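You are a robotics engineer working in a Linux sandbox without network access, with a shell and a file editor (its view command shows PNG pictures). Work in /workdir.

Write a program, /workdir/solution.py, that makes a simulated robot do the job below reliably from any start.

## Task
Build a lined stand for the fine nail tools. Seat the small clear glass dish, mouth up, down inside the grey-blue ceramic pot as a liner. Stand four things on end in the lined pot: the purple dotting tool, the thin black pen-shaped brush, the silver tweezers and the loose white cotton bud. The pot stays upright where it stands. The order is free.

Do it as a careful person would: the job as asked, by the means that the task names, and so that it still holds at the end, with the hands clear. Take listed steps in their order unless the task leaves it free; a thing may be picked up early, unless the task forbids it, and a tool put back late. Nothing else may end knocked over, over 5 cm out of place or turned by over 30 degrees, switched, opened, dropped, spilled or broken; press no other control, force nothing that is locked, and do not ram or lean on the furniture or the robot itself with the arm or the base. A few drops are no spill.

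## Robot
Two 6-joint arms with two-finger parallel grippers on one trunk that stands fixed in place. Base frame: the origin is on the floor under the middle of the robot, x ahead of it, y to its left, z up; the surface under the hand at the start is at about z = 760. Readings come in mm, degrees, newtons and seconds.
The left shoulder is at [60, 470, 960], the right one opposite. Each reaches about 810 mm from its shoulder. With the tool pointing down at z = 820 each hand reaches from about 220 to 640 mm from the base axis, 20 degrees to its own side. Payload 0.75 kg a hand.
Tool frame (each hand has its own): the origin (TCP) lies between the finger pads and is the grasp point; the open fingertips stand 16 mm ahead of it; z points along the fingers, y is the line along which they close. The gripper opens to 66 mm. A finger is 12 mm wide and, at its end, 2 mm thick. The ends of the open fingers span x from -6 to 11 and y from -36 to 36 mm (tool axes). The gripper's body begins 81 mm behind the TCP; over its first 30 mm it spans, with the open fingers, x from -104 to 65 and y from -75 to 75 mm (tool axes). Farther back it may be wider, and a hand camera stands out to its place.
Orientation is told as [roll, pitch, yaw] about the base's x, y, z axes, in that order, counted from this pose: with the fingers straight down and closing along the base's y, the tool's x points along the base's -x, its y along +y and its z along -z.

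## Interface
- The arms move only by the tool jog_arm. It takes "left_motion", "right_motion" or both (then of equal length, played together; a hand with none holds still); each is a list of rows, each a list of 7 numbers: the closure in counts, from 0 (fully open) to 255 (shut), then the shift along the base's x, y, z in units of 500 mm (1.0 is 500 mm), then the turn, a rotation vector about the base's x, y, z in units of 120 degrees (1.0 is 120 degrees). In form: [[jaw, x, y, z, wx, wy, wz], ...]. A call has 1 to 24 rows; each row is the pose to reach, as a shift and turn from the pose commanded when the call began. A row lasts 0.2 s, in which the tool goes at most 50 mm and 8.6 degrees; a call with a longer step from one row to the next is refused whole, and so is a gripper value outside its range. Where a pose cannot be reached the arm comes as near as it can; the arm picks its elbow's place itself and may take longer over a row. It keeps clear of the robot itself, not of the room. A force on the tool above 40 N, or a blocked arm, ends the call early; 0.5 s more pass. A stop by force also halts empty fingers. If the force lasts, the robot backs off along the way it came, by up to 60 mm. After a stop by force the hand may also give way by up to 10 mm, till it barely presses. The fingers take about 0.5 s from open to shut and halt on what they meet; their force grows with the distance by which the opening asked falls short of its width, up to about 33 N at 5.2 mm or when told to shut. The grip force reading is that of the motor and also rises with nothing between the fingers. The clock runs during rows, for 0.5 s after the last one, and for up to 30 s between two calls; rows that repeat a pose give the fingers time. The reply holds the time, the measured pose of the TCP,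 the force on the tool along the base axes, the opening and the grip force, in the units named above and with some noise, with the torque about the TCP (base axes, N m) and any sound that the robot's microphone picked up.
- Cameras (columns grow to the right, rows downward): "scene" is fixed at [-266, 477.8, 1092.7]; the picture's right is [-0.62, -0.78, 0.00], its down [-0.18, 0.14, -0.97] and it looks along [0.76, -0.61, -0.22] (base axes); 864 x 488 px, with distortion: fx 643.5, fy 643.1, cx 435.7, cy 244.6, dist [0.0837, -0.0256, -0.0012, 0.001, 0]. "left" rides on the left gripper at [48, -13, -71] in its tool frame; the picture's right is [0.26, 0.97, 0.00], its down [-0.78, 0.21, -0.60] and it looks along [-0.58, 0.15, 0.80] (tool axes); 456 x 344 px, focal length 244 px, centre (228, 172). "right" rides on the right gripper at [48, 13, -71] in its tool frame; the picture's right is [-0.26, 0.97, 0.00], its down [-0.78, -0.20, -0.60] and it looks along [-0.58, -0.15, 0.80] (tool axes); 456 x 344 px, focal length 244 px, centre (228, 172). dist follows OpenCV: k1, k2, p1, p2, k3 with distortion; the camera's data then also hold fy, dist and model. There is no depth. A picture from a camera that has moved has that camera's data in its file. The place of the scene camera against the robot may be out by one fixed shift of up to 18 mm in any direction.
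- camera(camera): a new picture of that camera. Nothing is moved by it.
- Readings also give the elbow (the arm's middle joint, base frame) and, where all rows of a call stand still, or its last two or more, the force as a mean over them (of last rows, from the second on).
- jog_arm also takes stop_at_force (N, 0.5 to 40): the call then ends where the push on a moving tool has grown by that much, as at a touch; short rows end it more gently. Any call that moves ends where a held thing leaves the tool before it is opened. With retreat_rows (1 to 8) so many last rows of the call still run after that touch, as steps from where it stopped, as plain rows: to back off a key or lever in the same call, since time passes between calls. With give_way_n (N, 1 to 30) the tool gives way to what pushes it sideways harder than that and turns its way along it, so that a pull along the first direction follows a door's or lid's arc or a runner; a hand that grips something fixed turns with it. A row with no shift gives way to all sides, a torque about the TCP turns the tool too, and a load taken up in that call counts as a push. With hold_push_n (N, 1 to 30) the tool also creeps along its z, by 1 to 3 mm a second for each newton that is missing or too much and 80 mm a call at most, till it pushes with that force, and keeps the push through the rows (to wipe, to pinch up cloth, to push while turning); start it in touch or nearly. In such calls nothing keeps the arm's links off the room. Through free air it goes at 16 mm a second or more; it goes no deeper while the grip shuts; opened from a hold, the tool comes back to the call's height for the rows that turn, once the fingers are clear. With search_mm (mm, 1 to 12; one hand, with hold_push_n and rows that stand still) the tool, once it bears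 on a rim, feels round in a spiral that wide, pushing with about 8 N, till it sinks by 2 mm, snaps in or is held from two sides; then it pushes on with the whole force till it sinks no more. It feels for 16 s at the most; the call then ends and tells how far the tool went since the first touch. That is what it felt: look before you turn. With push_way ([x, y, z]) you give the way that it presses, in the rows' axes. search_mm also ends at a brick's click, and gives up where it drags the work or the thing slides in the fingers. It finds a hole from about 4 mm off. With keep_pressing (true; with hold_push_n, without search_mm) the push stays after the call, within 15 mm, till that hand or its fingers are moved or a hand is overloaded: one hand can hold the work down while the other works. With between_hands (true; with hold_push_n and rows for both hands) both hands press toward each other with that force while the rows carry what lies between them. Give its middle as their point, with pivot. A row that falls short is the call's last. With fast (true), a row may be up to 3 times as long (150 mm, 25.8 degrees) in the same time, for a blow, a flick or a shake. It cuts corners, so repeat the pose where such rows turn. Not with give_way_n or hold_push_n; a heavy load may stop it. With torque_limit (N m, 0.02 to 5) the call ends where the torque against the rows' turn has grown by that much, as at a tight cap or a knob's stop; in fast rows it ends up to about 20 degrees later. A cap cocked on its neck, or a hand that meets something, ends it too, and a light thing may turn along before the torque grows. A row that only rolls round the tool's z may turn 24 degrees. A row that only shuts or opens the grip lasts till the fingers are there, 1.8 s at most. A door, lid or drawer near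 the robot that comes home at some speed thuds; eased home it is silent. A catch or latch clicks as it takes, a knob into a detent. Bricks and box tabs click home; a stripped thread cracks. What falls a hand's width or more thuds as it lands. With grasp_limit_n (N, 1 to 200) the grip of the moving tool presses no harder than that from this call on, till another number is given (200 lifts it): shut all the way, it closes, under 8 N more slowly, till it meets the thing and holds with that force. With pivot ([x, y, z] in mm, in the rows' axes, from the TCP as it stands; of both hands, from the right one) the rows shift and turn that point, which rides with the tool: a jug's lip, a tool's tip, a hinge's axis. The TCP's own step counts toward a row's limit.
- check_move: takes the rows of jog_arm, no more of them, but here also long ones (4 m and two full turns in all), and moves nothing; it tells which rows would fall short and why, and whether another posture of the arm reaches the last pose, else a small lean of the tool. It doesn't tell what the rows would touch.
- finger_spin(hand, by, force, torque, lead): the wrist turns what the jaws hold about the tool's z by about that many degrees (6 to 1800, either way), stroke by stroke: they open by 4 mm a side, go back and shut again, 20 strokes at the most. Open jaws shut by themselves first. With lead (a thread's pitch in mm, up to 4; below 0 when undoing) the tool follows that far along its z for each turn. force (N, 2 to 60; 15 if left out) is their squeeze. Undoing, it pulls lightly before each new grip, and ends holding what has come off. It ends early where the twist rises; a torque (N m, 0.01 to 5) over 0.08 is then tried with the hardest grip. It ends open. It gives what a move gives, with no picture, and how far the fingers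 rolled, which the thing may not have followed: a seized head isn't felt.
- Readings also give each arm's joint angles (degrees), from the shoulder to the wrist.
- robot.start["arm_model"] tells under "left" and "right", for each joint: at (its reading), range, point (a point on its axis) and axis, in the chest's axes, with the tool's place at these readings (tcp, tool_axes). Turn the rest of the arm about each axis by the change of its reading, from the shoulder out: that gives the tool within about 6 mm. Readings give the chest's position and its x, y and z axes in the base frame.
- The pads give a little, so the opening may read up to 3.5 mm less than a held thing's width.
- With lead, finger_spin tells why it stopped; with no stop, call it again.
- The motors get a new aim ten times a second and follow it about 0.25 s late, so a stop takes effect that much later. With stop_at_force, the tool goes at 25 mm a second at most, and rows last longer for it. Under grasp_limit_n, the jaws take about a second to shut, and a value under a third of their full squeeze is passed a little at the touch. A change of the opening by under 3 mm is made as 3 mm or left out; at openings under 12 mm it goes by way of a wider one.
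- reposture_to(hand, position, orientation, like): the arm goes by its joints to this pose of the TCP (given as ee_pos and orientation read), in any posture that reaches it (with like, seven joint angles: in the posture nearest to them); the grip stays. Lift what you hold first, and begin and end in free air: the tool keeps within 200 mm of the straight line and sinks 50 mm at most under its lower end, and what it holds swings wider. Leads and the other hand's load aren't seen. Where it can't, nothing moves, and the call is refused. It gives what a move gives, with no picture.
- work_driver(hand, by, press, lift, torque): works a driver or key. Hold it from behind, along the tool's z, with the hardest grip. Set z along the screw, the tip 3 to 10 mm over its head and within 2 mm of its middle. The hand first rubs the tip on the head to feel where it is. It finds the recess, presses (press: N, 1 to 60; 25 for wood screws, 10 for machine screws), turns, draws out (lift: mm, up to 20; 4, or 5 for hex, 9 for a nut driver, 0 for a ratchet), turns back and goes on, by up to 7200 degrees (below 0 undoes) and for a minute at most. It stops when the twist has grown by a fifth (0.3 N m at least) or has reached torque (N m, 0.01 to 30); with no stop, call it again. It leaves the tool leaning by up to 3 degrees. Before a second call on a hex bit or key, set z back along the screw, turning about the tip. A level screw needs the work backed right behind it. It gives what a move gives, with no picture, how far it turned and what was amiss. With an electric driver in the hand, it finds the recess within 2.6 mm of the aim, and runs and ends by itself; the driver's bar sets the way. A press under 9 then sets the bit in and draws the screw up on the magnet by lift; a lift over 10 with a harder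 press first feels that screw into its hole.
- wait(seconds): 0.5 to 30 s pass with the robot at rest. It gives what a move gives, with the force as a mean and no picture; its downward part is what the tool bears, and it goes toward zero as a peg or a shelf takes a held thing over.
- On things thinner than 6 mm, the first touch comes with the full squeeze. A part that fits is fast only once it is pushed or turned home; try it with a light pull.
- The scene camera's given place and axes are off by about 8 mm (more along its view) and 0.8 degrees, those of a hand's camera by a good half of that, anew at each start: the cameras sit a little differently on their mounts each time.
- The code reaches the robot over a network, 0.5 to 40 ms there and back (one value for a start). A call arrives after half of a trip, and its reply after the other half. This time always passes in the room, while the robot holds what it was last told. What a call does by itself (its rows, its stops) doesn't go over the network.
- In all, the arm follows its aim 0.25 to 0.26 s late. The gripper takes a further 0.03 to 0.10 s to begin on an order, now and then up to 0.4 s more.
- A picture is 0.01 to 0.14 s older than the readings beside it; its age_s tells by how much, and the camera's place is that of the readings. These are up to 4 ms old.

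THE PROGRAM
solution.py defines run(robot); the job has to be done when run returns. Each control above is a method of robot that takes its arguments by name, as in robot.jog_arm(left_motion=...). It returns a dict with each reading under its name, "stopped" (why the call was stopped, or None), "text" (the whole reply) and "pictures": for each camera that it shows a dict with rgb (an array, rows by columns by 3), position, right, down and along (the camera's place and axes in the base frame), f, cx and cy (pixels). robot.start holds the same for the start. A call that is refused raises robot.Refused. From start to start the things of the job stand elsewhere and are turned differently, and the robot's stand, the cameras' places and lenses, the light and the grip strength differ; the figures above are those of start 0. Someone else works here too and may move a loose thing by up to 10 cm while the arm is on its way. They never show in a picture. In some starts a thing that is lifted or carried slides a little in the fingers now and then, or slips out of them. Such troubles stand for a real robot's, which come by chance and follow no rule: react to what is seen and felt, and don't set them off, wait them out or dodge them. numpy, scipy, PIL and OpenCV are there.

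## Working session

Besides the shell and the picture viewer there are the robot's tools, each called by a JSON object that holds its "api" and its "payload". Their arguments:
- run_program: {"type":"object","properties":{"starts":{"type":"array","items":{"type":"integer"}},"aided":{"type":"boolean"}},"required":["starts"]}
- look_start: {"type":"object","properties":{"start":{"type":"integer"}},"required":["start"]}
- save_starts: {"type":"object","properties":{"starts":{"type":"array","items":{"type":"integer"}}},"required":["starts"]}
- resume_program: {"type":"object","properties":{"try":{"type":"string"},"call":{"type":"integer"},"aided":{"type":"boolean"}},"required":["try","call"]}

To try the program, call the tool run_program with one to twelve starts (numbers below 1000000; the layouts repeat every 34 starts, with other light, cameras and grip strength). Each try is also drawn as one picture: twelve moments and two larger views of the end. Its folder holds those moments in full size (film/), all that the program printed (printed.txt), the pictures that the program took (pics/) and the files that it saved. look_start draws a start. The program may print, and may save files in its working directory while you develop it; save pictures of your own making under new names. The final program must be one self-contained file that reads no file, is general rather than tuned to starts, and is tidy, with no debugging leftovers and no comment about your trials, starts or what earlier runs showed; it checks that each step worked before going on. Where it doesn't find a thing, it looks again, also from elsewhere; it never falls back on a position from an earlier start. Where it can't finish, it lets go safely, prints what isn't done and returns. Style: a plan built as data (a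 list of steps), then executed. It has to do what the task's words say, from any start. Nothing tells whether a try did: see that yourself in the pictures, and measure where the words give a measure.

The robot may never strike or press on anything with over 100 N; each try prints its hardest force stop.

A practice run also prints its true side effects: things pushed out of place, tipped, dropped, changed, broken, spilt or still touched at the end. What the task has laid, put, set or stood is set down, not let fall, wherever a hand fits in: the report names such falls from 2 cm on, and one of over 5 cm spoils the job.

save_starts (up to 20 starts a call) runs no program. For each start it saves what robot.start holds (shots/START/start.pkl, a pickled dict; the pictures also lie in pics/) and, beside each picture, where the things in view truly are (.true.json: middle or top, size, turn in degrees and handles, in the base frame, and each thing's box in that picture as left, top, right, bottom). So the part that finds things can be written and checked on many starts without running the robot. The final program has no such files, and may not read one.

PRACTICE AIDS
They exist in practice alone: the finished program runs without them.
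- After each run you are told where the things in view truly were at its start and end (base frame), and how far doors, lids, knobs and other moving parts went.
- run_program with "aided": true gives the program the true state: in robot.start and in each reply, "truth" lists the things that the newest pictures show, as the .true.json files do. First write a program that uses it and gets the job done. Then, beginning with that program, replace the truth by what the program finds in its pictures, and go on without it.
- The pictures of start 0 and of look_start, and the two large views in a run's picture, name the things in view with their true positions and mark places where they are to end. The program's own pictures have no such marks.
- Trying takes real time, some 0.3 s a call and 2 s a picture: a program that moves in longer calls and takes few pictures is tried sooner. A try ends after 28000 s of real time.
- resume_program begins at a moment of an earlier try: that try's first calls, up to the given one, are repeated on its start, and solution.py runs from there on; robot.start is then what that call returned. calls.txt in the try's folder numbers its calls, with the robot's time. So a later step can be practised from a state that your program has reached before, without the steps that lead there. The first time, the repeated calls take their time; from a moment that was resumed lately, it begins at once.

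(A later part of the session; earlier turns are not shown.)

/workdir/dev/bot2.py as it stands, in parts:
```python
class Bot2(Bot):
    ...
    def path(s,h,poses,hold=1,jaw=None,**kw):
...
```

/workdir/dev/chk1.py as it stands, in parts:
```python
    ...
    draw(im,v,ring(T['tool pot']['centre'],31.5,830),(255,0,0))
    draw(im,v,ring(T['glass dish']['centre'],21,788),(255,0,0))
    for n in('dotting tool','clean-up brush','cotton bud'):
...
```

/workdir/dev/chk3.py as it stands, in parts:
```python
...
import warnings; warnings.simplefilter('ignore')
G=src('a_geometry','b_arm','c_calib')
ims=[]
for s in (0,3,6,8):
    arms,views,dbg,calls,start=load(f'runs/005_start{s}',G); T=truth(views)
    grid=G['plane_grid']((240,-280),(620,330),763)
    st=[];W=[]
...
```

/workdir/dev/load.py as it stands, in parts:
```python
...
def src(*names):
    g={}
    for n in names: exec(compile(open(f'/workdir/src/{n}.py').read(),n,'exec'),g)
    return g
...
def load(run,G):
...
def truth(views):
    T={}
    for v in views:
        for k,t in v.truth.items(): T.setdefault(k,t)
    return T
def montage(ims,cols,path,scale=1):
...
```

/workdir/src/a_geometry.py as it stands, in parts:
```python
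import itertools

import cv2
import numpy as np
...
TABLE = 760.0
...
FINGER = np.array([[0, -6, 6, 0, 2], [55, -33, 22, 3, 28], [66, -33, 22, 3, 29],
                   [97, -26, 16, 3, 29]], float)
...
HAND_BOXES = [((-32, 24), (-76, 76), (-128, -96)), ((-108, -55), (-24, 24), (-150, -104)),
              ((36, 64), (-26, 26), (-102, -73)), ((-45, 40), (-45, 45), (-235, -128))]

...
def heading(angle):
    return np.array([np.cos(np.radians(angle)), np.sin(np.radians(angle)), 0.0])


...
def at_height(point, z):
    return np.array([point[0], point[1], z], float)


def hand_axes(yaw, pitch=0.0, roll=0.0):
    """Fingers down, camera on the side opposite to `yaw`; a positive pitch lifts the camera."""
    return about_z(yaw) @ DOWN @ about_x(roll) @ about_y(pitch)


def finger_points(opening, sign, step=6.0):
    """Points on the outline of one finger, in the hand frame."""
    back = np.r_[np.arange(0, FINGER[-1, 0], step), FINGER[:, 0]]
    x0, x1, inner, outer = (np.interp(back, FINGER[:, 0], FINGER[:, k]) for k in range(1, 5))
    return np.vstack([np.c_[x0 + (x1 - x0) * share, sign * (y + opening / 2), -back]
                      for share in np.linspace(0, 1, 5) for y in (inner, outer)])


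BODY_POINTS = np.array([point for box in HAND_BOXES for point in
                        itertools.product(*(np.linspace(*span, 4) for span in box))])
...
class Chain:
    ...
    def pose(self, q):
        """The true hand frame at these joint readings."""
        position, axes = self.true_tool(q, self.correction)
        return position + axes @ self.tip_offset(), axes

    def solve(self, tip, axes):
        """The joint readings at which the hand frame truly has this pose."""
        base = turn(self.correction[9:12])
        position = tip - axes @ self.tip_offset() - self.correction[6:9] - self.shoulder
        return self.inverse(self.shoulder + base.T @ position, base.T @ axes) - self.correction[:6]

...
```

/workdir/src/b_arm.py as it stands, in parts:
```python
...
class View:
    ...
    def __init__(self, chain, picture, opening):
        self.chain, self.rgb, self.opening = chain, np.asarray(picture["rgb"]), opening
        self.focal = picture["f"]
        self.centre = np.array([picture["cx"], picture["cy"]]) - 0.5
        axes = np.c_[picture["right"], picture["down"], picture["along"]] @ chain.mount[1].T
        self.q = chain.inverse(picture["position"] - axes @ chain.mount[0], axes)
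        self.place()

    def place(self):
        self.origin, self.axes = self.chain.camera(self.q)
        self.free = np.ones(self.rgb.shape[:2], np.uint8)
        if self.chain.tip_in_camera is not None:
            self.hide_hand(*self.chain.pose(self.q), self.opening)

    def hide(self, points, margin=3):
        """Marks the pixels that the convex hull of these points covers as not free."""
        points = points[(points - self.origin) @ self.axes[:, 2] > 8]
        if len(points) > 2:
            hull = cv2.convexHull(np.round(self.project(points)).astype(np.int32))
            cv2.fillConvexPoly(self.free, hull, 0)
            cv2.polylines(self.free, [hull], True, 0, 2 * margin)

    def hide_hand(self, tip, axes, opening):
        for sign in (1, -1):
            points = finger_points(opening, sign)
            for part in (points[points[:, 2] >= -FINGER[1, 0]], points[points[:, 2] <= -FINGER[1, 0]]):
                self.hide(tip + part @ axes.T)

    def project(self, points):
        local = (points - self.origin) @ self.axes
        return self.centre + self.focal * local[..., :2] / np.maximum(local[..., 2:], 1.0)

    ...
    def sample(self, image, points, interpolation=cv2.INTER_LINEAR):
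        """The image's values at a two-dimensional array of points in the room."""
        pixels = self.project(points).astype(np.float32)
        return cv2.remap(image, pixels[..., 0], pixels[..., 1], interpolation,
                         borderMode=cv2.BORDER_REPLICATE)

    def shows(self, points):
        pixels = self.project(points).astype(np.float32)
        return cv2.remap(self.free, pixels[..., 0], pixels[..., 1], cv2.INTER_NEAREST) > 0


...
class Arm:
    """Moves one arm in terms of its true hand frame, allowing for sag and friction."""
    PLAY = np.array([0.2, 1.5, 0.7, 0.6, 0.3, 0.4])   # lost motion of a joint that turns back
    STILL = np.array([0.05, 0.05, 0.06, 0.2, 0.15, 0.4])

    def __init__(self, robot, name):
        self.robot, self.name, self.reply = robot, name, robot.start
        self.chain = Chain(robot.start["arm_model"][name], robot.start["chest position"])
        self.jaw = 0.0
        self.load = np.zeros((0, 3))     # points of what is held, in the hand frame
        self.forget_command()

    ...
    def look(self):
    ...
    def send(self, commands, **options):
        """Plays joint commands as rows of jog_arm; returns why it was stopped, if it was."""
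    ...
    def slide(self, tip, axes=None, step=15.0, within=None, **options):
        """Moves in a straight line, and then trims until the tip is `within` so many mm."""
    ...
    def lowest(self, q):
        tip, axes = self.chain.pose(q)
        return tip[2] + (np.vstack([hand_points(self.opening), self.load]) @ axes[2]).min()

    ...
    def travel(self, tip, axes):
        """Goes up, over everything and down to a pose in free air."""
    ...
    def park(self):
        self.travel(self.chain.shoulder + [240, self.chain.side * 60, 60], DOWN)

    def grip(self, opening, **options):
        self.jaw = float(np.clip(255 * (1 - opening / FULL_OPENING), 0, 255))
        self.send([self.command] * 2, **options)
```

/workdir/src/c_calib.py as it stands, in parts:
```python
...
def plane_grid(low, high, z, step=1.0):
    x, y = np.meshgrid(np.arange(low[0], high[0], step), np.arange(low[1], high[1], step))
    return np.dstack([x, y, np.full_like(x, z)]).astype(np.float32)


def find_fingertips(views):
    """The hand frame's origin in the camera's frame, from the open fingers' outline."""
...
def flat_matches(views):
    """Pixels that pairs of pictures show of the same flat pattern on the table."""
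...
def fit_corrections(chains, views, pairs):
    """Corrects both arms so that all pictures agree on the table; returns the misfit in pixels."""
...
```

View /workdir/dev/m0.png

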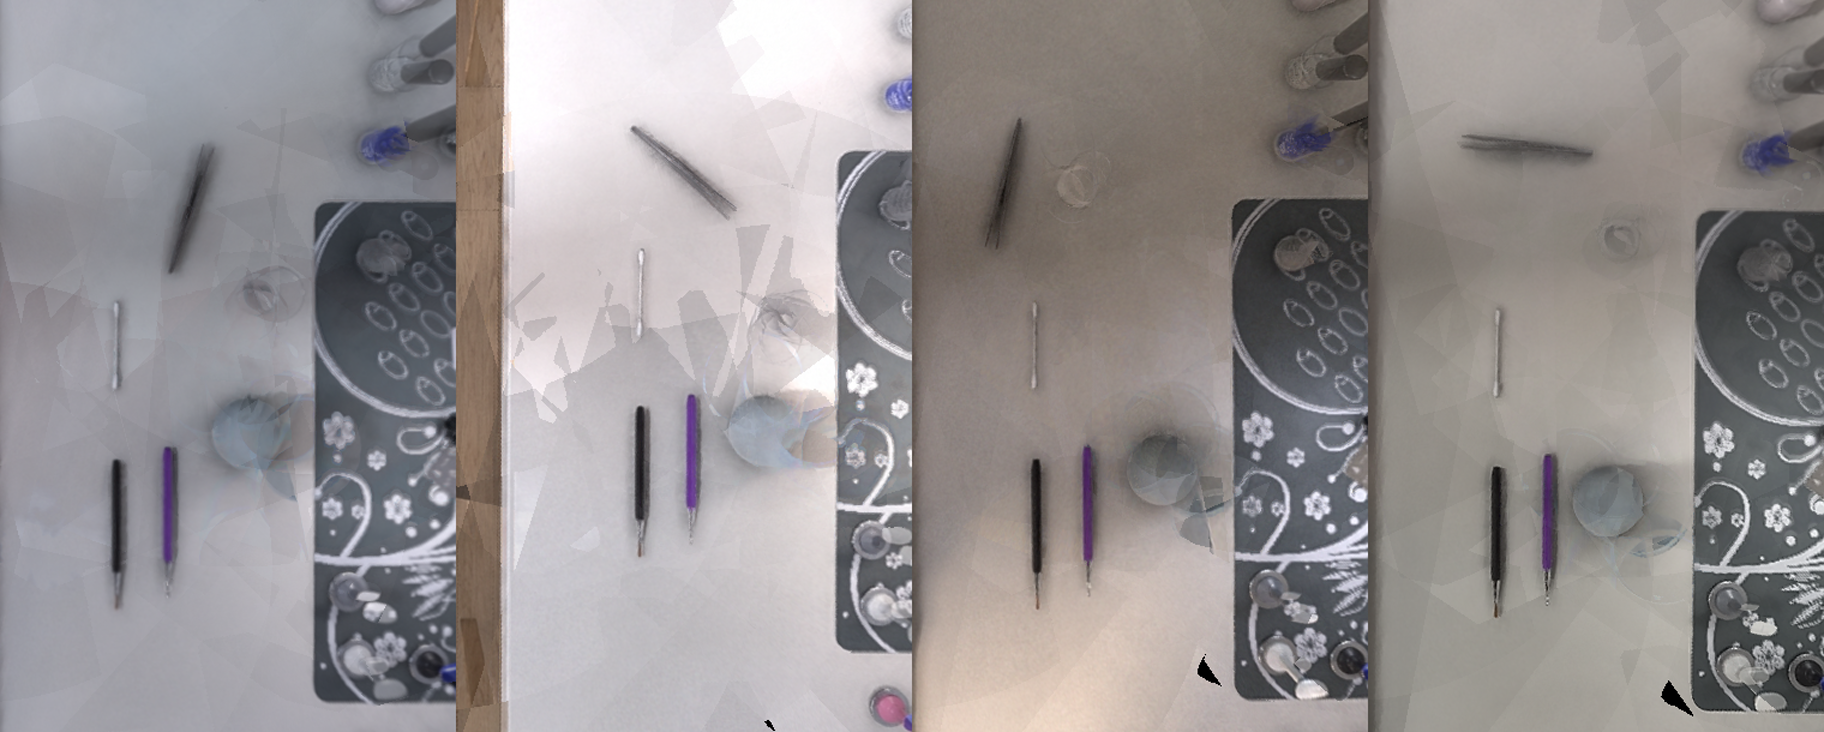

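```bash
cd /workdir && cat > dev/chk4.py <<'EOF'
import sys; sys.path.insert(0,'dev')
from load import *
G=src('a_geometry','b_arm','c_calib')
ims=[]
for s in (0,3,6,8):
    arms,views,dbg,calls,start=load(f'runs/005_start{s}',G); T=truth(views)
    c=np.array(T['glass dish']['centre'])
    grid=G['plane_grid'](c-45,c+45,788,0.45)
    L=[]
    for v in views[2:20]:
        ok=v.shows(grid[60:140,60:140]).mean()
        if ok<0.9: continue
        im=v.sample(v.rgb,grid,cv2.INTER_CUBIC).astype(np.float32).mean(2)
        g=np.log(im+8); g-=cv2.GaussianBlur(g,(0,0),15)
        im=np.clip(128+g*900,0,255).astype(np.uint8)
        d=np.linalg.norm(c-v.origin); cv2.putText(im,f'{v.name[0]}{d:.0f}',(2,14),0,0.5,255,1)
        L.append((d,im))
    L.sort(key=lambda t:t[0]); L=[i for _,i in L][:8]
    ims+=L+[np.zeros((200,200),np.uint8)]*(8-len(L))
montage(ims,8,'dev/m0.png')
EOF
python3 dev/chk4.py
```

```text
(no output)
```

View /workdir/dev/m0.png

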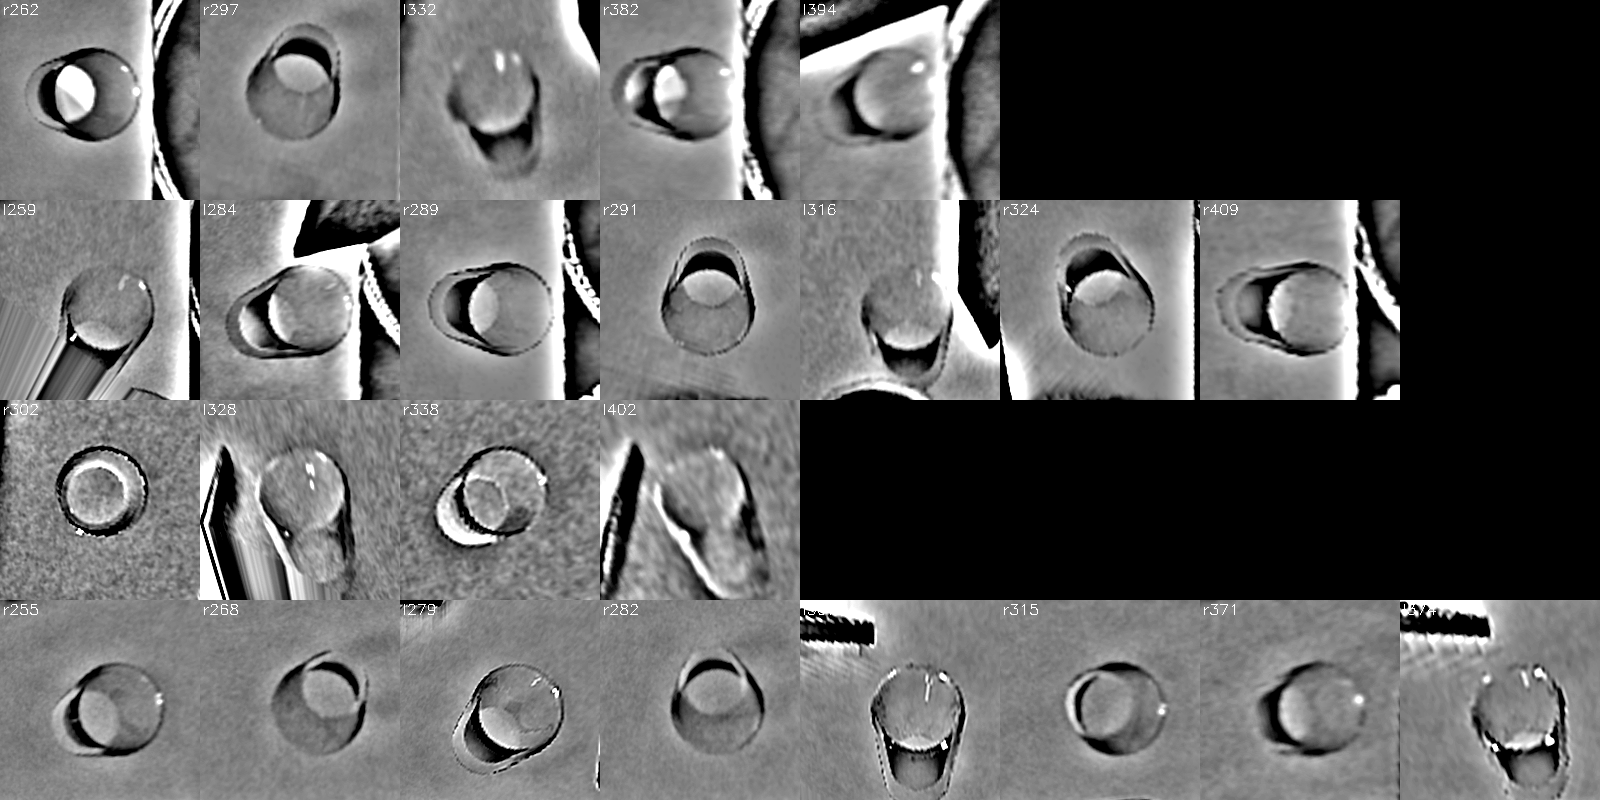

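```bash
cd /workdir && cat > dev/chk5.py <<'EOF'
import sys; sys.path.insert(0,'dev')
from load import *
G=src('a_geometry','b_arm','c_calib')
def prep(v):
    g=np.log(v.rgb.astype(np.float32).mean(2)+8)
    g=cv2.GaussianBlur(g,(0,0),0.6)
    v.gx=cv2.Scharr(g,cv2.CV_32F,1,0)/32; v.gy=cv2.Scharr(g,cv2.CV_32F,0,1)/32
    v.eps=np.percentile(np.hypot(v.gx,v.gy)[v.free>0],30)*2
A=np.linspace(0,2*np.pi,72,endpoint=False)
def score(views,cs,rs,zs):
    P=np.stack([cs[:,:1]+rs[:,None]*np.cos(A),cs[:,1:2]+rs[:,None]*np.sin(A),zs[:,None]+0*A],-1)
    Tn=np.stack([-np.sin(A),np.cos(A),0*A],-1)
    S=0;W=0
    for v in views:
        t=v.project(P+Tn*0.5)-v.project(P); t/=np.linalg.norm(t,axis=-1,keepdims=True)+1e-9
        gx=v.sample(v.gx,P);gy=v.sample(v.gy,P); ok=v.shows(P)
        al=gx*t[...,0]+gy*t[...,1]; ac=gx*t[...,1]-gy*t[...,0]
        S=S+(ok*(ac**2-al**2)/(ac**2+al**2+v.eps**2)).sum(1); W=W+ok.sum(1)
    return S/(W+1)
ims=[]
for name,r0,z0,R,Z in (('glass dish',20,788,np.arange(8,25,.25),np.arange(755,795,.5)),('tool pot',31,830,np.arange(18,35,.25),np.arange(755,835,1.))):
  for s in (0,3,6,8):
    arms,views,dbg,calls,start=load(f'runs/005_start{s}',G); T=truth(views)
    c=np.array(T[name]['centre'])
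    vs=[v for v in views[2:20] if np.linalg.norm(c-v.origin)<380]
    for v in vs: prep(v)
    d=np.stack(np.meshgrid(np.arange(-5,5.1,.25),np.arange(-5,5.1,.25)),-1).reshape(-1,2)
    best=[]
    for r in r0+np.arange(-1,1.1,.5):
      sc=score(vs,c[:2]+d,np.full(len(d),r),np.full(len(d),z0)); best.append((sc.max(),r,d[sc.argmax()]))
    b=max(best,key=lambda t:t[0]); print(name,s,b)
    rr,zz=np.meshgrid(R,Z)
    sc=score(vs,np.tile(c[:2]+b[2],(rr.size,1)),rr.ravel(),zz.ravel()).reshape(rr.shape)
    from scipy import ndimage
    pk=(ndimage.maximum_filter(sc,7)==sc)&(sc>0.25)
    print('   ',[(float(rr[i,j]),float(zz[i,j]),round(float(sc[i,j]),2)) for i,j in zip(*np.nonzero(pk))])
    ims.append(cv2.resize(np.clip(sc[::-1]*300,0,255).astype(np.uint8),None,fx=4,fy=4,interpolation=0))
montage(ims,4,'dev/m0.png')
EOF
python3 dev/chk5.py
```

```text
glass dish 0 (np.float64(0.594060298311463), np.float64(21.0), array([-3.  , -3.75]))
    [(17.25, 760.5, 0.38), (14.25, 767.0, 0.6), (18.0, 773.5, 0.32), (18.0, 776.0, 0.32), (9.75, 776.5, 0.4), (14.5, 783.0, 0.37), (22.0, 786.5, 0.63), (21.5, 788.5, 0.63), (17.75, 789.5, 0.46)]
glass dish 3 (np.float64(0.6115168510044304), np.float64(21.0), array([3.75, 3.75]))
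    [(15.0, 756.0, 0.36), (17.25, 760.5, 0.41), (19.0, 764.0, 0.37), (14.0, 765.5, 0.54), (14.75, 769.0, 0.41), (19.5, 773.5, 0.29), (8.0, 774.0, 0.34), (11.25, 774.5, 0.34), (19.75, 776.0, 0.29), (10.5, 777.0, 0.34), (12.25, 779.0, 0.33), (17.0, 780.0, 0.29), (22.0, 787.0, 0.66)]
glass dish 6 (np.float64(0.6328810229606793), np.float64(19.5), array([ 0.75, -3.5 ]))
    [(14.75, 756.0, 0.37), (17.0, 759.5, 0.54), (13.75, 766.5, 0.59), (18.75, 768.0, 0.26), (15.25, 771.5, 0.36), (15.25, 782.5, 0.34), (16.0, 785.5, 0.33), (21.25, 785.5, 0.58), (21.25, 787.5, 0.56), (18.75, 789.0, 0.67)]
glass dish 8 (np.float64(0.4473791747648162), np.float64(19.0), array([4.75, 3.  ]))
    [(12.0, 767.5, 0.35), (14.75, 770.0, 0.31), (12.25, 772.0, 0.33), (16.25, 774.5, 0.28), (8.25, 776.5, 0.28), (14.0, 781.0, 0.32), (12.5, 782.5, 0.32), (19.0, 787.5, 0.45), (24.5, 787.5, 0.34), (21.0, 789.5, 0.41)]
tool pot 0 (np.float64(0.8349791726839945), np.float64(30.0), array([-1.25, -3.  ]))
    [(30.0, 755.0, 0.44), (33.75, 755.0, 0.43), (30.5, 761.0, 0.42), (26.25, 767.0, 0.27), (23.0, 771.0, 0.27), (32.5, 776.0, 0.28), (29.0, 786.0, 0.3), (32.75, 788.0, 0.32), (20.5, 798.0, 0.27), (33.0, 799.0, 0.29), (18.5, 800.0, 0.28), (29.0, 803.0, 0.34), (30.25, 811.0, 0.34), (21.25, 820.0, 0.48), (29.0, 830.0, 0.85)]
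tool pot 3 (np.float64(0.8265069063288228), np.float64(30.0), array([4.25, 4.  ]))
    [(26.5, 755.0, 0.28), (31.0, 755.0, 0.4), (32.0, 755.0, 0.41), (34.75, 761.0, 0.38), (31.0, 781.0, 0.29), (28.0, 813.0, 0.26), (25.25, 823.0, 0.54), (27.5, 829.0, 0.92)]
tool pot 6 (np.float64(0.7559334497765647), np.float64(30.0), array([ 5.  , -2.75]))
    [(30.25, 756.0, 0.39), (33.75, 758.0, 0.34), (30.5, 761.0, 0.37), (27.0, 764.0, 0.26), (28.25, 766.0, 0.27), (30.25, 773.0, 0.3), (31.25, 784.0, 0.27), (34.25, 791.0, 0.25), (31.25, 794.0, 0.29), (29.25, 795.0, 0.28), (26.0, 798.0, 0.25), (31.5, 798.0, 0.28), (29.75, 800.0, 0.28), (26.75, 806.0, 0.3), (22.0, 807.0, 0.32), (19.0, 811.0, 0.31), (27.75, 828.0, 0.75), (30.0, 830.0, 0.76)]
tool pot 8 (np.float64(0.8108488470966034), np.float64(30.0), array([4.5, 2.5]))
    [(28.5, 755.0, 0.45), (30.5, 758.0, 0.45), (34.75, 766.0, 0.36), (26.0, 770.0, 0.3), (21.5, 771.0, 0.34), (24.0, 774.0, 0.33), (18.0, 779.0, 0.25), (29.5, 780.0, 0.4), (25.5, 786.0, 0.29), (24.25, 789.0, 0.3), (19.75, 791.0, 0.3), (34.75, 792.0, 0.26), (21.75, 793.0, 0.3), (24.0, 804.0, 0.35), (26.25, 811.0, 0.41), (27.0, 818.0, 0.41), (31.5, 819.0, 0.35), (24.0, 825.0, 0.48), (29.75, 829.0, 0.81), (28.5, 831.0, 0.82)]
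```

View /workdir/dev/m0.png

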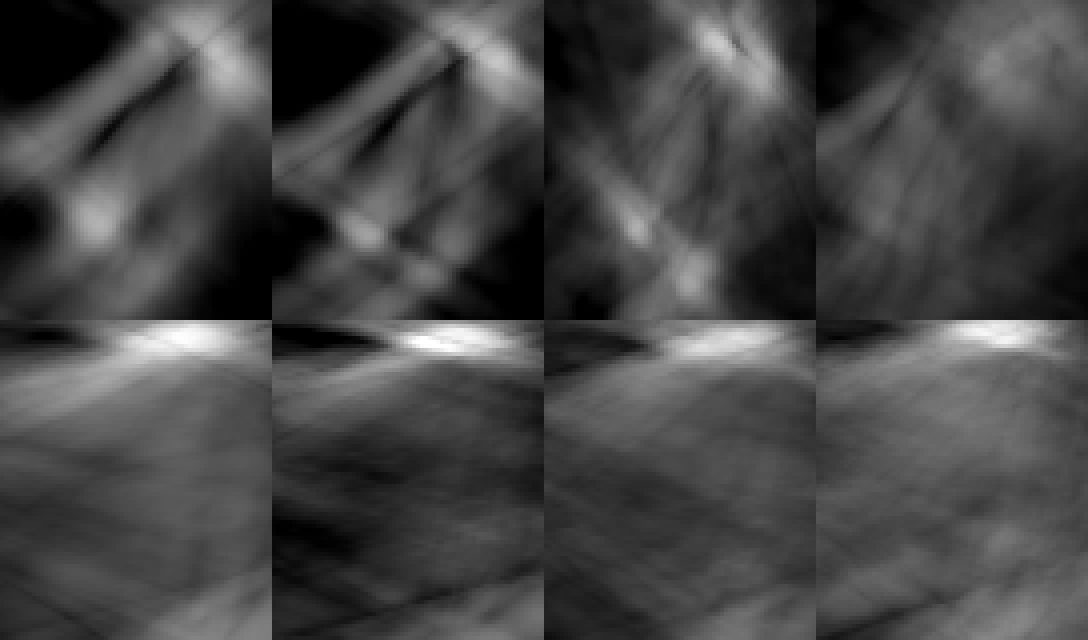

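```bash
cd /workdir && cat > dev/chk6.py <<'EOF'
import sys; sys.path.insert(0,'dev')
from load import *
G=src('a_geometry','b_arm','c_calib')
ims=[]
for s in (0,3,6,8):
    arms,views,dbg,calls,start=load(f'runs/005_start{s}',G); T=truth(views)
    for name,gain in (('clean-up brush',60),('dotting tool',80),('decal tweezers',150),('cotton bud',600)):
        c=np.array(T[name]['centre']); yaw=T[name]['yaw'] if 'twe' in name else 90
        u,w=np.meshgrid(np.arange(-75,75,1/3),np.arange(-20,20,1/3))
        e=G['heading'](yaw);n=G['heading'](yaw+90)
        grid=(np.r_[c[:2],763]+u[...,None]*e+w[...,None]*n).astype(np.float32)
        S=0;W=0
        for v in views[2:20]:
            top=v.sample(v.rgb,grid,cv2.INTER_CUBIC); ok=v.shows(grid)
            bg=cv2.medianBlur(top,91)
            d=np.linalg.norm(grid-v.origin,axis=2); wt=ok*((v.origin[2]-760)/d)**2*(250/d)**2
            S=S+wt[...,None]*np.log((top+8.)/(bg+8.)); W=W+wt[...,None]
        C=S/(W+1e-3)
        print(s,name,np.round(C.min((0,1)),2),np.round(C.max((0,1)),2),round(W.mean(),2))
        im=np.clip(150+C*gain,0,255).astype(np.uint8)
        for k in range(0,450,30): im[:4,k]=255
        ims.append(im)
montage(ims,4,'dev/m0.png')
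EOF
python3 dev/chk6.py
```

```text
0 clean-up brush [-1.55 -1.55 -1.49] [0.08 0.09 0.09] 2.02
0 dotting tool [-0.73 -1.18 -0.69] [0.06 0.07 0.05] 3.01
0 decal tweezers [-0.92 -0.97 -0.94] [0.03 0.03 0.03] 3.81
0 cotton bud [-0.41 -0.42 -0.4 ] [0.17 0.19 0.2 ] 2.9
3 clean-up brush [-1.64 -1.67 -1.61] [0.09 0.1  0.1 ] 3.3
3 dotting tool [-0.71 -1.07 -0.68] [0.1 0.1 0.1] 3.95
3 decal tweezers [-0.71 -0.74 -0.72] [0.08 0.08 0.08] 3.13
3 cotton bud [-0.36 -0.35 -0.34] [0.15 0.18 0.18] 3.56
6 clean-up brush [-1.85 -1.98 -1.96] [0.09 0.09 0.09] 2.16
6 dotting tool [-0.72 -1.08 -0.75] [0.11 0.11 0.11] 2.38
6 decal tweezers [-1.25 -1.36 -1.43] [0.16 0.18 0.18] 2.15
6 cotton bud [-0.38 -0.39 -0.43] [0.28 0.3  0.32] 2.9
8 clean-up brush [-2.11 -2.15 -2.14] [0.2  0.21 0.21] 2.27
8 dotting tool [-1.41 -1.44 -1.45] [0.27 0.28 0.3 ] 2.45
8 decal tweezers [-0.65 -0.66 -0.64] [0.07 0.07 0.07] 2.71
8 cotton bud [-0.51 -0.53 -0.55] [0.22 0.23 0.25] 3.13
```

View /workdir/dev/m0.png

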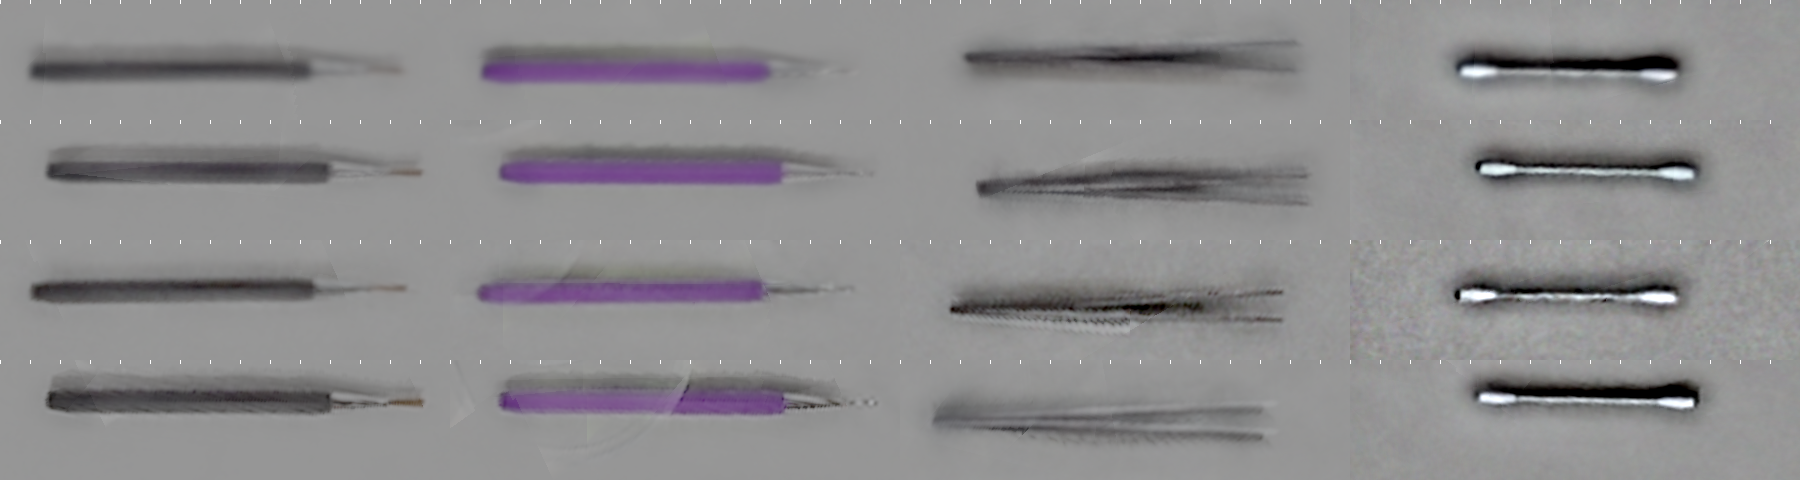

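```bash
cd /workdir && cat > src/d_find.py <<'EOF'
# ------------------------------------------------------------------------------------------
# The things of the job, and how they are found on the table
# ------------------------------------------------------------------------------------------
WORK_AREA = np.array([[250.0, -340.0], [650.0, 340.0]])


@dataclass(frozen=True)
class Vessel:
    """A round, open thing; it is known by its level circles (radius, height, weight)."""
    name: str
    radius: float
    bore: float
    height: float
    circles: tuple
    faintest_edge: float
    least_score: float


@dataclass(frozen=True)
class Rod:
    """A long, thin thing; it is known by strokes (from, to, sideways at both, width, shade).

    Lengths count from the foot, which is the end that it is to stand on.
    """
    name: str
    length: float
    thickness: float
    holds: tuple
    strokes: tuple
    tint: tuple
    detail: float
    faintest: float
    least_score: float


@dataclass
class Spot:
    """Where a thing was seen: its middle, and for a rod the bearing from foot to head."""
    middle: np.ndarray
    angle: float
    score: float


GREY, PURPLE = (1 / 3, 1 / 3, 1 / 3), (0.5, -1.0, 0.5)
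POT = Vessel("pot", 32, 27, 70, ((27.5, 70, 1), (30.5, 70, 1), (31, 0, 0.5)), 0.03, 0.3)
DISH = Vessel("glass dish", 21, 18, 28, ((19, 28, 1), (21, 28, 1), (14, 6.5, 1), (17, 0, 0.6)), 0.004, 0.2)
DOTTER = Rod("dotting tool", 125, 7, (80, 70, 88, 60), ((0, 94, 0, 0, 7, 1),), PURPLE, 6, 0.03, 0.6)
BRUSH = Rod("brush", 125, 7, (80, 70, 88, 60), ((0, 94, 0, 0, 7, -1),), GREY, 6, 0.15, 0.6)
TWEEZERS = Rod("tweezers", 110, 9, (72, 64, 80, 56),
               ((0, 110, 0, 4.5, 2.5, -1), (0, 110, 0, -4.5, 2.5, -1), (25, 80, 0, 0, 8, -1)), GREY, 6, 0.05, 0.6)
BUD = Rod("cotton bud", 74, 4, (56, 50), ((0, 74, 0, 0, 8, -0.5), (1, 73, 0, 0, 2.2, 0.4), (2, 12, 0, 0, 4, 0.7),
                                          (62, 72, 0, 0, 4, 0.7)), GREY, 2.5, 0.02, 0.5)
RODS = (DOTTER, BRUSH, TWEEZERS, BUD)


def blur(image, sigma):
    return cv2.GaussianBlur(image, (0, 0), sigma)


def peak(scores):
    """The highest score of a map with its column and row, to a fraction of a cell."""
    row, column = np.unravel_index(np.argmax(scores[1:-1, 1:-1]), np.subtract(scores.shape, 2))
    near = scores[row:row + 3, column:column + 3]
    shift = [np.clip((a - c) / min(2 * (a - 2 * b + c), -1e-9), -1, 1) for a, b, c in (near[1], near[:, 1])]
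    return float(near[1, 1]), np.array([column + 1, row + 1]) + shift


def find_vessel(vessel, views, area, hidden=(), foot=TABLE):
    """The place where the edges in the pictures best follow the vessel's circles."""
    x, y = np.meshgrid(*[np.arange(-35, 36.0)] * 2)
    radial = (x - 1j * y) ** 2 / np.maximum(x * x + y * y, 1)
    agreement, evidence = 0.0, 0.05
    for height in {circle[1] for circle in vessel.circles}:
        grid = plane_grid(area[0] - 35, area[1] + 35, foot + height)
        edges, weights = 0.0, 0.0
        for view in views:
            top = view.sample(view.shade, grid, cv2.INTER_CUBIC)
            slope = (cv2.Scharr(top, -1, 1, 0) + 1j * cv2.Scharr(top, -1, 0, 1)) / 32
            weight = view.weight(grid, hidden)
            edges = edges + weight * slope ** 2 / (np.abs(slope) ** 2 + vessel.faintest_edge ** 2)
            weights = weights + weight
        ring = sum(share * np.exp(-(np.hypot(x, y) - radius) ** 2) / (11 * radius)
                   for radius, level, share in vessel.circles if level == height)
        agreement = (agreement + cv2.filter2D(edges.real.copy(), -1, (ring * radial).real)
                     - cv2.filter2D(edges.imag.copy(), -1, (ring * radial).imag))
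        evidence = evidence + cv2.filter2D(weights, -1, ring) + 0.15 * ring.sum()
    score, place = peak(blur(agreement / evidence, 1.0)[35:-35, 35:-35])
    return Spot(at_height(area[0] + place, foot + vessel.height / 2), 0.0, score)


def contrast_map(views, area, hidden=()):
    """The table from above, as each colour's contrast with its surroundings."""
    grid = plane_grid(*area, TABLE + 3)
    total, weights = 0.0, 0.02
    for view in views:
        top = view.sample(view.rgb, grid, cv2.INTER_CUBIC)
        weight = view.weight(grid, hidden)[..., None]
        total = total + weight * np.log((top + np.float32(8)) / (cv2.medianBlur(top, 31) + np.float32(8)))
        weights = weights + weight
    return total / weights


def rod_pattern(rod, along, across):
    """How a rod looks at these distances from its middle, and the window that frames it."""
    pattern = np.zeros_like(along)
    u = along + rod.length / 2
    for start, end, first, last, width, shade in rod.strokes:
        off = np.abs(across - first - (last - first) * (u - start) / (end - start))
        cover = np.clip(np.minimum(width / 2 - off, np.minimum(u - start, end - u)) / 1.5 + 0.5, 0, 1)
        pattern += (shade - pattern) * cover
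    beyond = np.abs(along) - rod.length / 2
    window = (beyond < 14) * (np.abs(across) < rod.thickness / 2 + 6) * np.where(beyond > 0, 3, 1)
    return pattern - blur(pattern, rod.detail), (window / window.sum()).astype(np.float32)


def match_rod(rod, contrast, origin):
    """The place and bearing at which the rod's pattern correlates best with the map."""
    image = contrast @ np.float32(rod.tint)
    image -= blur(image, rod.detail)
    x, y = np.meshgrid(*[np.arange(-80, 81, dtype=np.float32)] * 2)
    rough = []
    for angle in range(0, 180, 4):
        c, s, _ = np.float32(heading(angle))
        pattern, window = rod_pattern(rod, c * x + s * y, c * y - s * x)
        energy = np.maximum(cv2.filter2D(image ** 2, -1, window), 0) + rod.faintest ** 2
        scores = cv2.filter2D(image, -1, pattern * window) / np.sqrt(energy * np.sum(window * pattern ** 2))
        rough.append((*peak(scores), angle))
    along, across = x[60:-60], y[60:-60]
    pattern, window = rod_pattern(rod, along, across)

    def misfit(pose):
        c, s, _ = np.float32(heading(pose[2]))
        seen = ndimage.map_coordinates(image, [pose[1] + s * along + c * across, pose[0] + c * along - s * across], order=1)
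        return -np.sum(window * pattern * seen) / np.sqrt(
            (np.sum(window * seen ** 2) + rod.faintest ** 2) * np.sum(window * pattern ** 2))

    _, place, angle = max(rough, key=lambda entry: entry[0])
    shift = rod.length - rod.strokes[0][1]
    fits = []
    for start in ([*place, angle], [*(place - shift * heading(angle)[:2]), angle + 180]):
        fits.append(minimize(misfit, start, method="Nelder-Mead",
                             options={"initial_simplex": start + np.vstack([np.zeros(3), 2 * np.eye(3)]), "xatol": 0.1}))
    return [Spot(at_height(origin + fit.x[:2], TABLE + rod.thickness / 2), fit.x[2], -fit.fun) for fit in fits]
EOF
python3 - <<'EOF'
import re
p='/workdir/src/a_geometry.py'; s=open(p).read()
s=s.replace("import itertools\n","import itertools\nfrom dataclasses import dataclass\n")
s=s.replace("((36, 64), (-26, 26), (-102, -73))","((30, 64), (-26, 26), (-128, -92))")
open(p,'w').write(s)
p='/workdir/src/b_arm.py'; s=open(p).read()
s=s.replace('''        self.focal = picture["f"]
''','''        self.shade = np.log(self.rgb.mean(axis=2, dtype=np.float32) + 8)
        self.focal = picture["f"]
''')
s=s.replace('''        self.free = np.ones(self.rgb.shape[:2], np.uint8)
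        if self.chain.tip_in_camera is not None:
            self.hide_hand(*self.chain.pose(self.q), self.opening)

    def hide(self, points, margin=3):
        """Marks the pixels that the convex hull of these points covers as not free."""
        points = points[(points - self.origin) @ self.axes[:, 2] > 8]
        if len(points) > 2:
            hull = cv2.convexHull(np.round(self.project(points)).astype(np.int32))
            cv2.fillConvexPoly(self.free, hull, 0)
            cv2.polylines(self.free, [hull], True, 0, 2 * margin)

    def hide_hand(self, tip, axes, opening):
        for sign in (1, -1):
            points = finger_points(opening, sign)
            for part in (points[points[:, 2] >= -FINGER[1, 0]], points[points[:, 2] <= -FINGER[1, 0]]):
                self.hide(tip + part @ axes.T)
''','''        self.free = np.pad(np.ones(np.subtract(self.shade.shape, 4), np.uint8), 2)
        if self.chain.tip_in_camera is not None:
            self.free = self.without(finger_parts(*self.chain.pose(self.q), self.opening))

    def without(self, bodies):
        """The free pixels that none of these convex bodies covers."""
        free = self.free.copy()
        for points in bodies:
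            points = points[(points - self.origin) @ self.axes[:, 2] > 8]
            if len(points) > 2:
                hull = cv2.convexHull(np.round(self.project(points)).astype(np.int32))
                cv2.fillConvexPoly(free, hull, 0)
                cv2.polylines(free, [hull], True, 0, 6)
        return free
''')
s=s.replace('''    def shows(self, points):
        pixels = self.project(points).astype(np.float32)
        return cv2.remap(self.free, pixels[..., 0], pixels[..., 1], cv2.INTER_NEAREST) > 0
''','''    def shows(self, points, hidden=()):
        return self.sample(self.without(hidden), points, cv2.INTER_NEAREST) > 0

    def weight(self, points, hidden=()):
        """How well the picture shows these points of a level plane: about 1 from 250 mm above."""
        offset = (points - self.origin).astype(np.float32)
        square = np.sum(offset ** 2, axis=-1)
        return self.shows(points, hidden) * np.minimum((250 * offset[..., 2] / square) ** 2, 2)
''')
s=s.replace("PLAY = np.array([0.2, 1.5, 0.7, 0.6, 0.3, 0.4]) ","PLAY = np.array([0.1, 1.55, 0.7, 0.1, 0.0, 0.0])")
s=s.replace("STILL = np.array([0.05, 0.05, 0.06, 0.2, 0.15, 0.4])","STILL = np.array([0.06, 0.07, 0.09, 0.25, 0.2, 0.5])")
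open(p,'w').write(s)
p='/workdir/src/a_geometry.py'; s=open(p).read()
s=s.replace('''BODY_POINTS =''','''def finger_parts(tip, axes, opening):
    """Both fingers in the room, as convex bodies."""
    fingers = [finger_points(opening, sign) for sign in (1, -1)]
    return [tip + points[way * (points[:, 2] + FINGER[1, 0]) >= 0] @ axes.T for points in fingers for way in (1, -1)]


BODY_POINTS =''')
open(p,'w').write(s)
EOF
cat > dev/chk7.py <<'EOF'
import sys,time; sys.path.insert(0,'dev')
from load import *
G=src('a_geometry','b_arm','c_calib','d_find'); globals().update({k:v for k,v in G.items() if k[0]!='_'})
np.set_printoptions(precision=1,suppress=True)
TN={'pot':'tool pot','glass dish':'glass dish','dotting tool':'dotting tool','brush':'clean-up brush','tweezers':'decal tweezers','cotton bud':'cotton bud'}
for run in sys.argv[1:]:
    arms,views,dbg,calls,start=load(run,G); T=truth(views); vs=views[2:20]
    t=time.time()
    pot=find_vessel(POT,vs,WORK_AREA); print(run,'pot',pot.middle-T['tool pot']['centre'],round(pot.score,2),round(time.time()-t,1))
    hid=[np.vstack([ring(pot.middle,32,760),ring(pot.middle,32,830)])]
    d=find_vessel(DISH,vs,WORK_AREA,hid); print('  dish',d.middle-T['glass dish']['centre'],round(d.score,2),round(time.time()-t,1))
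    C=contrast_map(vs,WORK_AREA,hid)
    for rod in RODS:
        for sp in match_rod(rod,C,WORK_AREA[0]):
            print('  ',rod.name,sp.middle-T[TN[rod.name]]['centre'],round(sp.angle,1),T[TN[rod.name]]['yaw'],round(sp.score,3),round(time.time()-t,1))
EOF
python3 dev/chk7.py runs/005_start{0,3,6,8}
```

```text
runs/005_start0 pot [-3.  -2.8  0. ] 0.57 1.7
  dish [-2.8 -2.7  0. ] 0.48 4.4
   dotting tool [-3.8 -1.4 -0.5] 89.9 -90.0 0.928 6.1
   dotting tool [ -3.9 -31.9  -0.5] 269.9 -90.0 0.927 6.1
   brush [-2.9 -2.9 -0.5] 89.7 -90.0 0.767 7.0
   brush [ -3.  -33.6  -0.5] 269.7 -90.0 0.76 7.0
   tweezers [-60.2 261.7  -0.5] 88.3 -73.0 0.658 7.9
   tweezers [-60.2 245.4  -0.5] 271.2 -73.0 0.64 7.9
   cotton bud [-4.2 -2.4  0. ] 90.9 0.0 0.699 8.8
   cotton bud [-4.2 -2.4  0. ] 270.9 0.0 0.699 8.8
runs/005_start3 pot [3.2 4.1 0. ] 0.51 1.7
  dish [3.6 4.3 0. ] 0.42 3.8
   dotting tool [ 2.4  4.3 -0.5] 90.3 -90.0 0.934 5.5
   dotting tool [  2.6 -26.3  -0.5] 270.2 -90.0 0.933 5.5
   brush [ 3.   3.  -0.5] 90.0 -90.0 0.765 6.4
   brush [  3.  -27.7  -0.5] 270.1 -90.0 0.759 6.4
   tweezers [-31.7 256.7  -0.5] 89.0 41.0 0.636 7.3
   tweezers [-31.  256.6  -0.5] 272.4 41.0 0.592 7.3
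   cotton bud [2.9 4.1 0. ] 91.4 0.0 0.769 8.1
   cotton bud [2.9 4.1 0. ] 271.4 0.0 0.769 8.1
runs/005_start6 pot [ 3.1 -3.8  0. ] 0.52 1.6
  dish [ 0.6 -3.4  0. ] 0.47 4.3
   dotting tool [ 2.9 -2.7 -0.5] 89.5 -90.0 0.936 6.0
   dotting tool [  2.7 -33.2  -0.5] 269.5 -90.0 0.936 6.0
   brush [ 3.7 -2.  -0.5] 89.1 -90.0 0.825 6.9
   brush [  3.3 -32.8  -0.5] 269.1 -90.0 0.813 6.9
   tweezers [ 25.7 280.8  -0.5] 87.3 103.0 0.639 7.9
   tweezers [ 25.8 279.6  -0.5] 272.2 103.0 0.588 7.9
   cotton bud [ 1.2 -2.5  0. ] 90.6 0.0 0.739 8.9
   cotton bud [ 1.2 -2.5  0. ] 270.6 0.0 0.739 8.9
runs/005_start8 pot [6.4 4.1 0. ] 0.55 1.8
  dish [8.2 3.8 0. ] 0.51 4.3
   dotting tool [ 5.9  4.4 -0.5] 90.4 -90.0 0.932 6.1
   dotting tool [  6.1 -26.   -0.5] 270.4 -90.0 0.931 6.1
   brush [ 6.5  3.3 -0.5] 90.1 -90.0 0.762 7.0
   brush [  6.6 -27.5  -0.5] 270.1 -90.0 0.744 7.0
   tweezers [-15.4 320.6  -0.5] 88.3 -175.0 0.61 7.9
   tweezers [-15.8 320.6  -0.5] 272.4 -175.0 0.57 7.9
   cotton bud [6.6 3.7 0. ] 91.2 0.0 0.755 8.8
   cotton bud [6.6 3.7 0. ] 271.2 0.0 0.755 8.8
```

```bash
cd /workdir && cat > dev/t2.py <<'EOF'
SURVEY = [(270, 200, 990, 0, 5, 0), (260, 60, 980, 0, 5, 0), (370, 130, 980, 0, 10, 0), (390, 40, 920, 10, -12, 0),
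          (460, 170, 950, 60, -5, 0), (490, 130, 930, 125, -10, 0), (470, 120, 930, -10, -35, 0),
          (480, 60, 930, 75, -40, 0), (400, 260, 930, -30, 0, 25)]
DBG={}
def run(robot):
    arms=[Arm(robot,n) for n in ('left','right')]
    views=[]
    for arm in arms: arm.grip(66); arm.look()
    arms[1].park()
    for arm in arms:
        s=arm.chain.side; own=[]
        for x,y,z,yaw,pitch,roll in SURVEY:
            arm.travel((x,-s*y,z),hand_axes(s*yaw,pitch,s*roll)); arm.send([arm.command])
            own.append(arm.look())
        arm.park()
        arm.chain.tip_in_camera=find_fingertips(own)
        for v in own: v.place()
        views+=own
    pairs=flat_matches(views)
    print(len(pairs),fit_corrections([a.chain for a in arms],views,pairs))
    DBG['chains']=[(a.chain.correction,a.chain.mount,a.chain.tip_in_camera) for a in arms]
    pot=find_vessel(POT,views,WORK_AREA); DBG['pot']=pot.middle
    a,b=arms
    # table contact
    for arm,xy,R in ((a,(340,330),hand_axes(90,0)),(a,(300,60),hand_axes(90,20)),(b,(330,-300),hand_axes(0,0)),(b,(300,-60),hand_axes(-90,15))):
        arm.travel((*xy,790),R); arm.grip(16); arm.slide(np.array([*xy,767.]),R,step=5,within=1)
        out=[]
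        for k in range(9):
            p,ax=arm.pose
            arm.send([arm.command+arm.chain.solve(p-[0,0,1.5],ax)-arm.chain.solve(p,ax)]*2)
            out.append((round(arm.lowest(arm.q),1),round(arm.reply[arm.name+'_ft_force'][2])))
        print('#',arm.name,' '.join(f'{z}/{f}' for z,f in out))
        arm.slide(np.array([*xy,800.]),R); arm.park()
    # depth in the pot
    R=hand_axes(-45); a.travel(at_height(pot.middle,860),R); a.grip(0)
    a.slide(at_height(pot.middle,815),R,step=5,within=1)
    out=[]
    for k in range(14):
        p,ax=a.pose
        a.slide(at_height(pot.middle,p[2]-2.5),R,within=1.2)
        out.append((np.round(a.pose[0]-at_height(pot.middle,830),1),round(a.reply['left_ft_force'][2])))
        if a.pose[0][2]>p[2]-0.5: break
    print('#',' '.join(f'{z}/{f}' for z,f in out))
    a.slide(at_height(pot.middle,860),R)
    b.grip(66)
    a.travel((340,130,930),hand_axes(-120)); b.travel((335,30,925),hand_axes(80,-55))
    for yaw in range(-120,91,15):
        a.slide(np.array((340,130,930.)),hand_axes(yaw)); a.send([a.command]); b.look()
EOF
cat src/a_geometry.py src/b_arm.py src/c_calib.py src/d_find.py dev/t2.py dev/rec.py > solution.py; python3 -c "import solution"
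```

```text
(no output)
```

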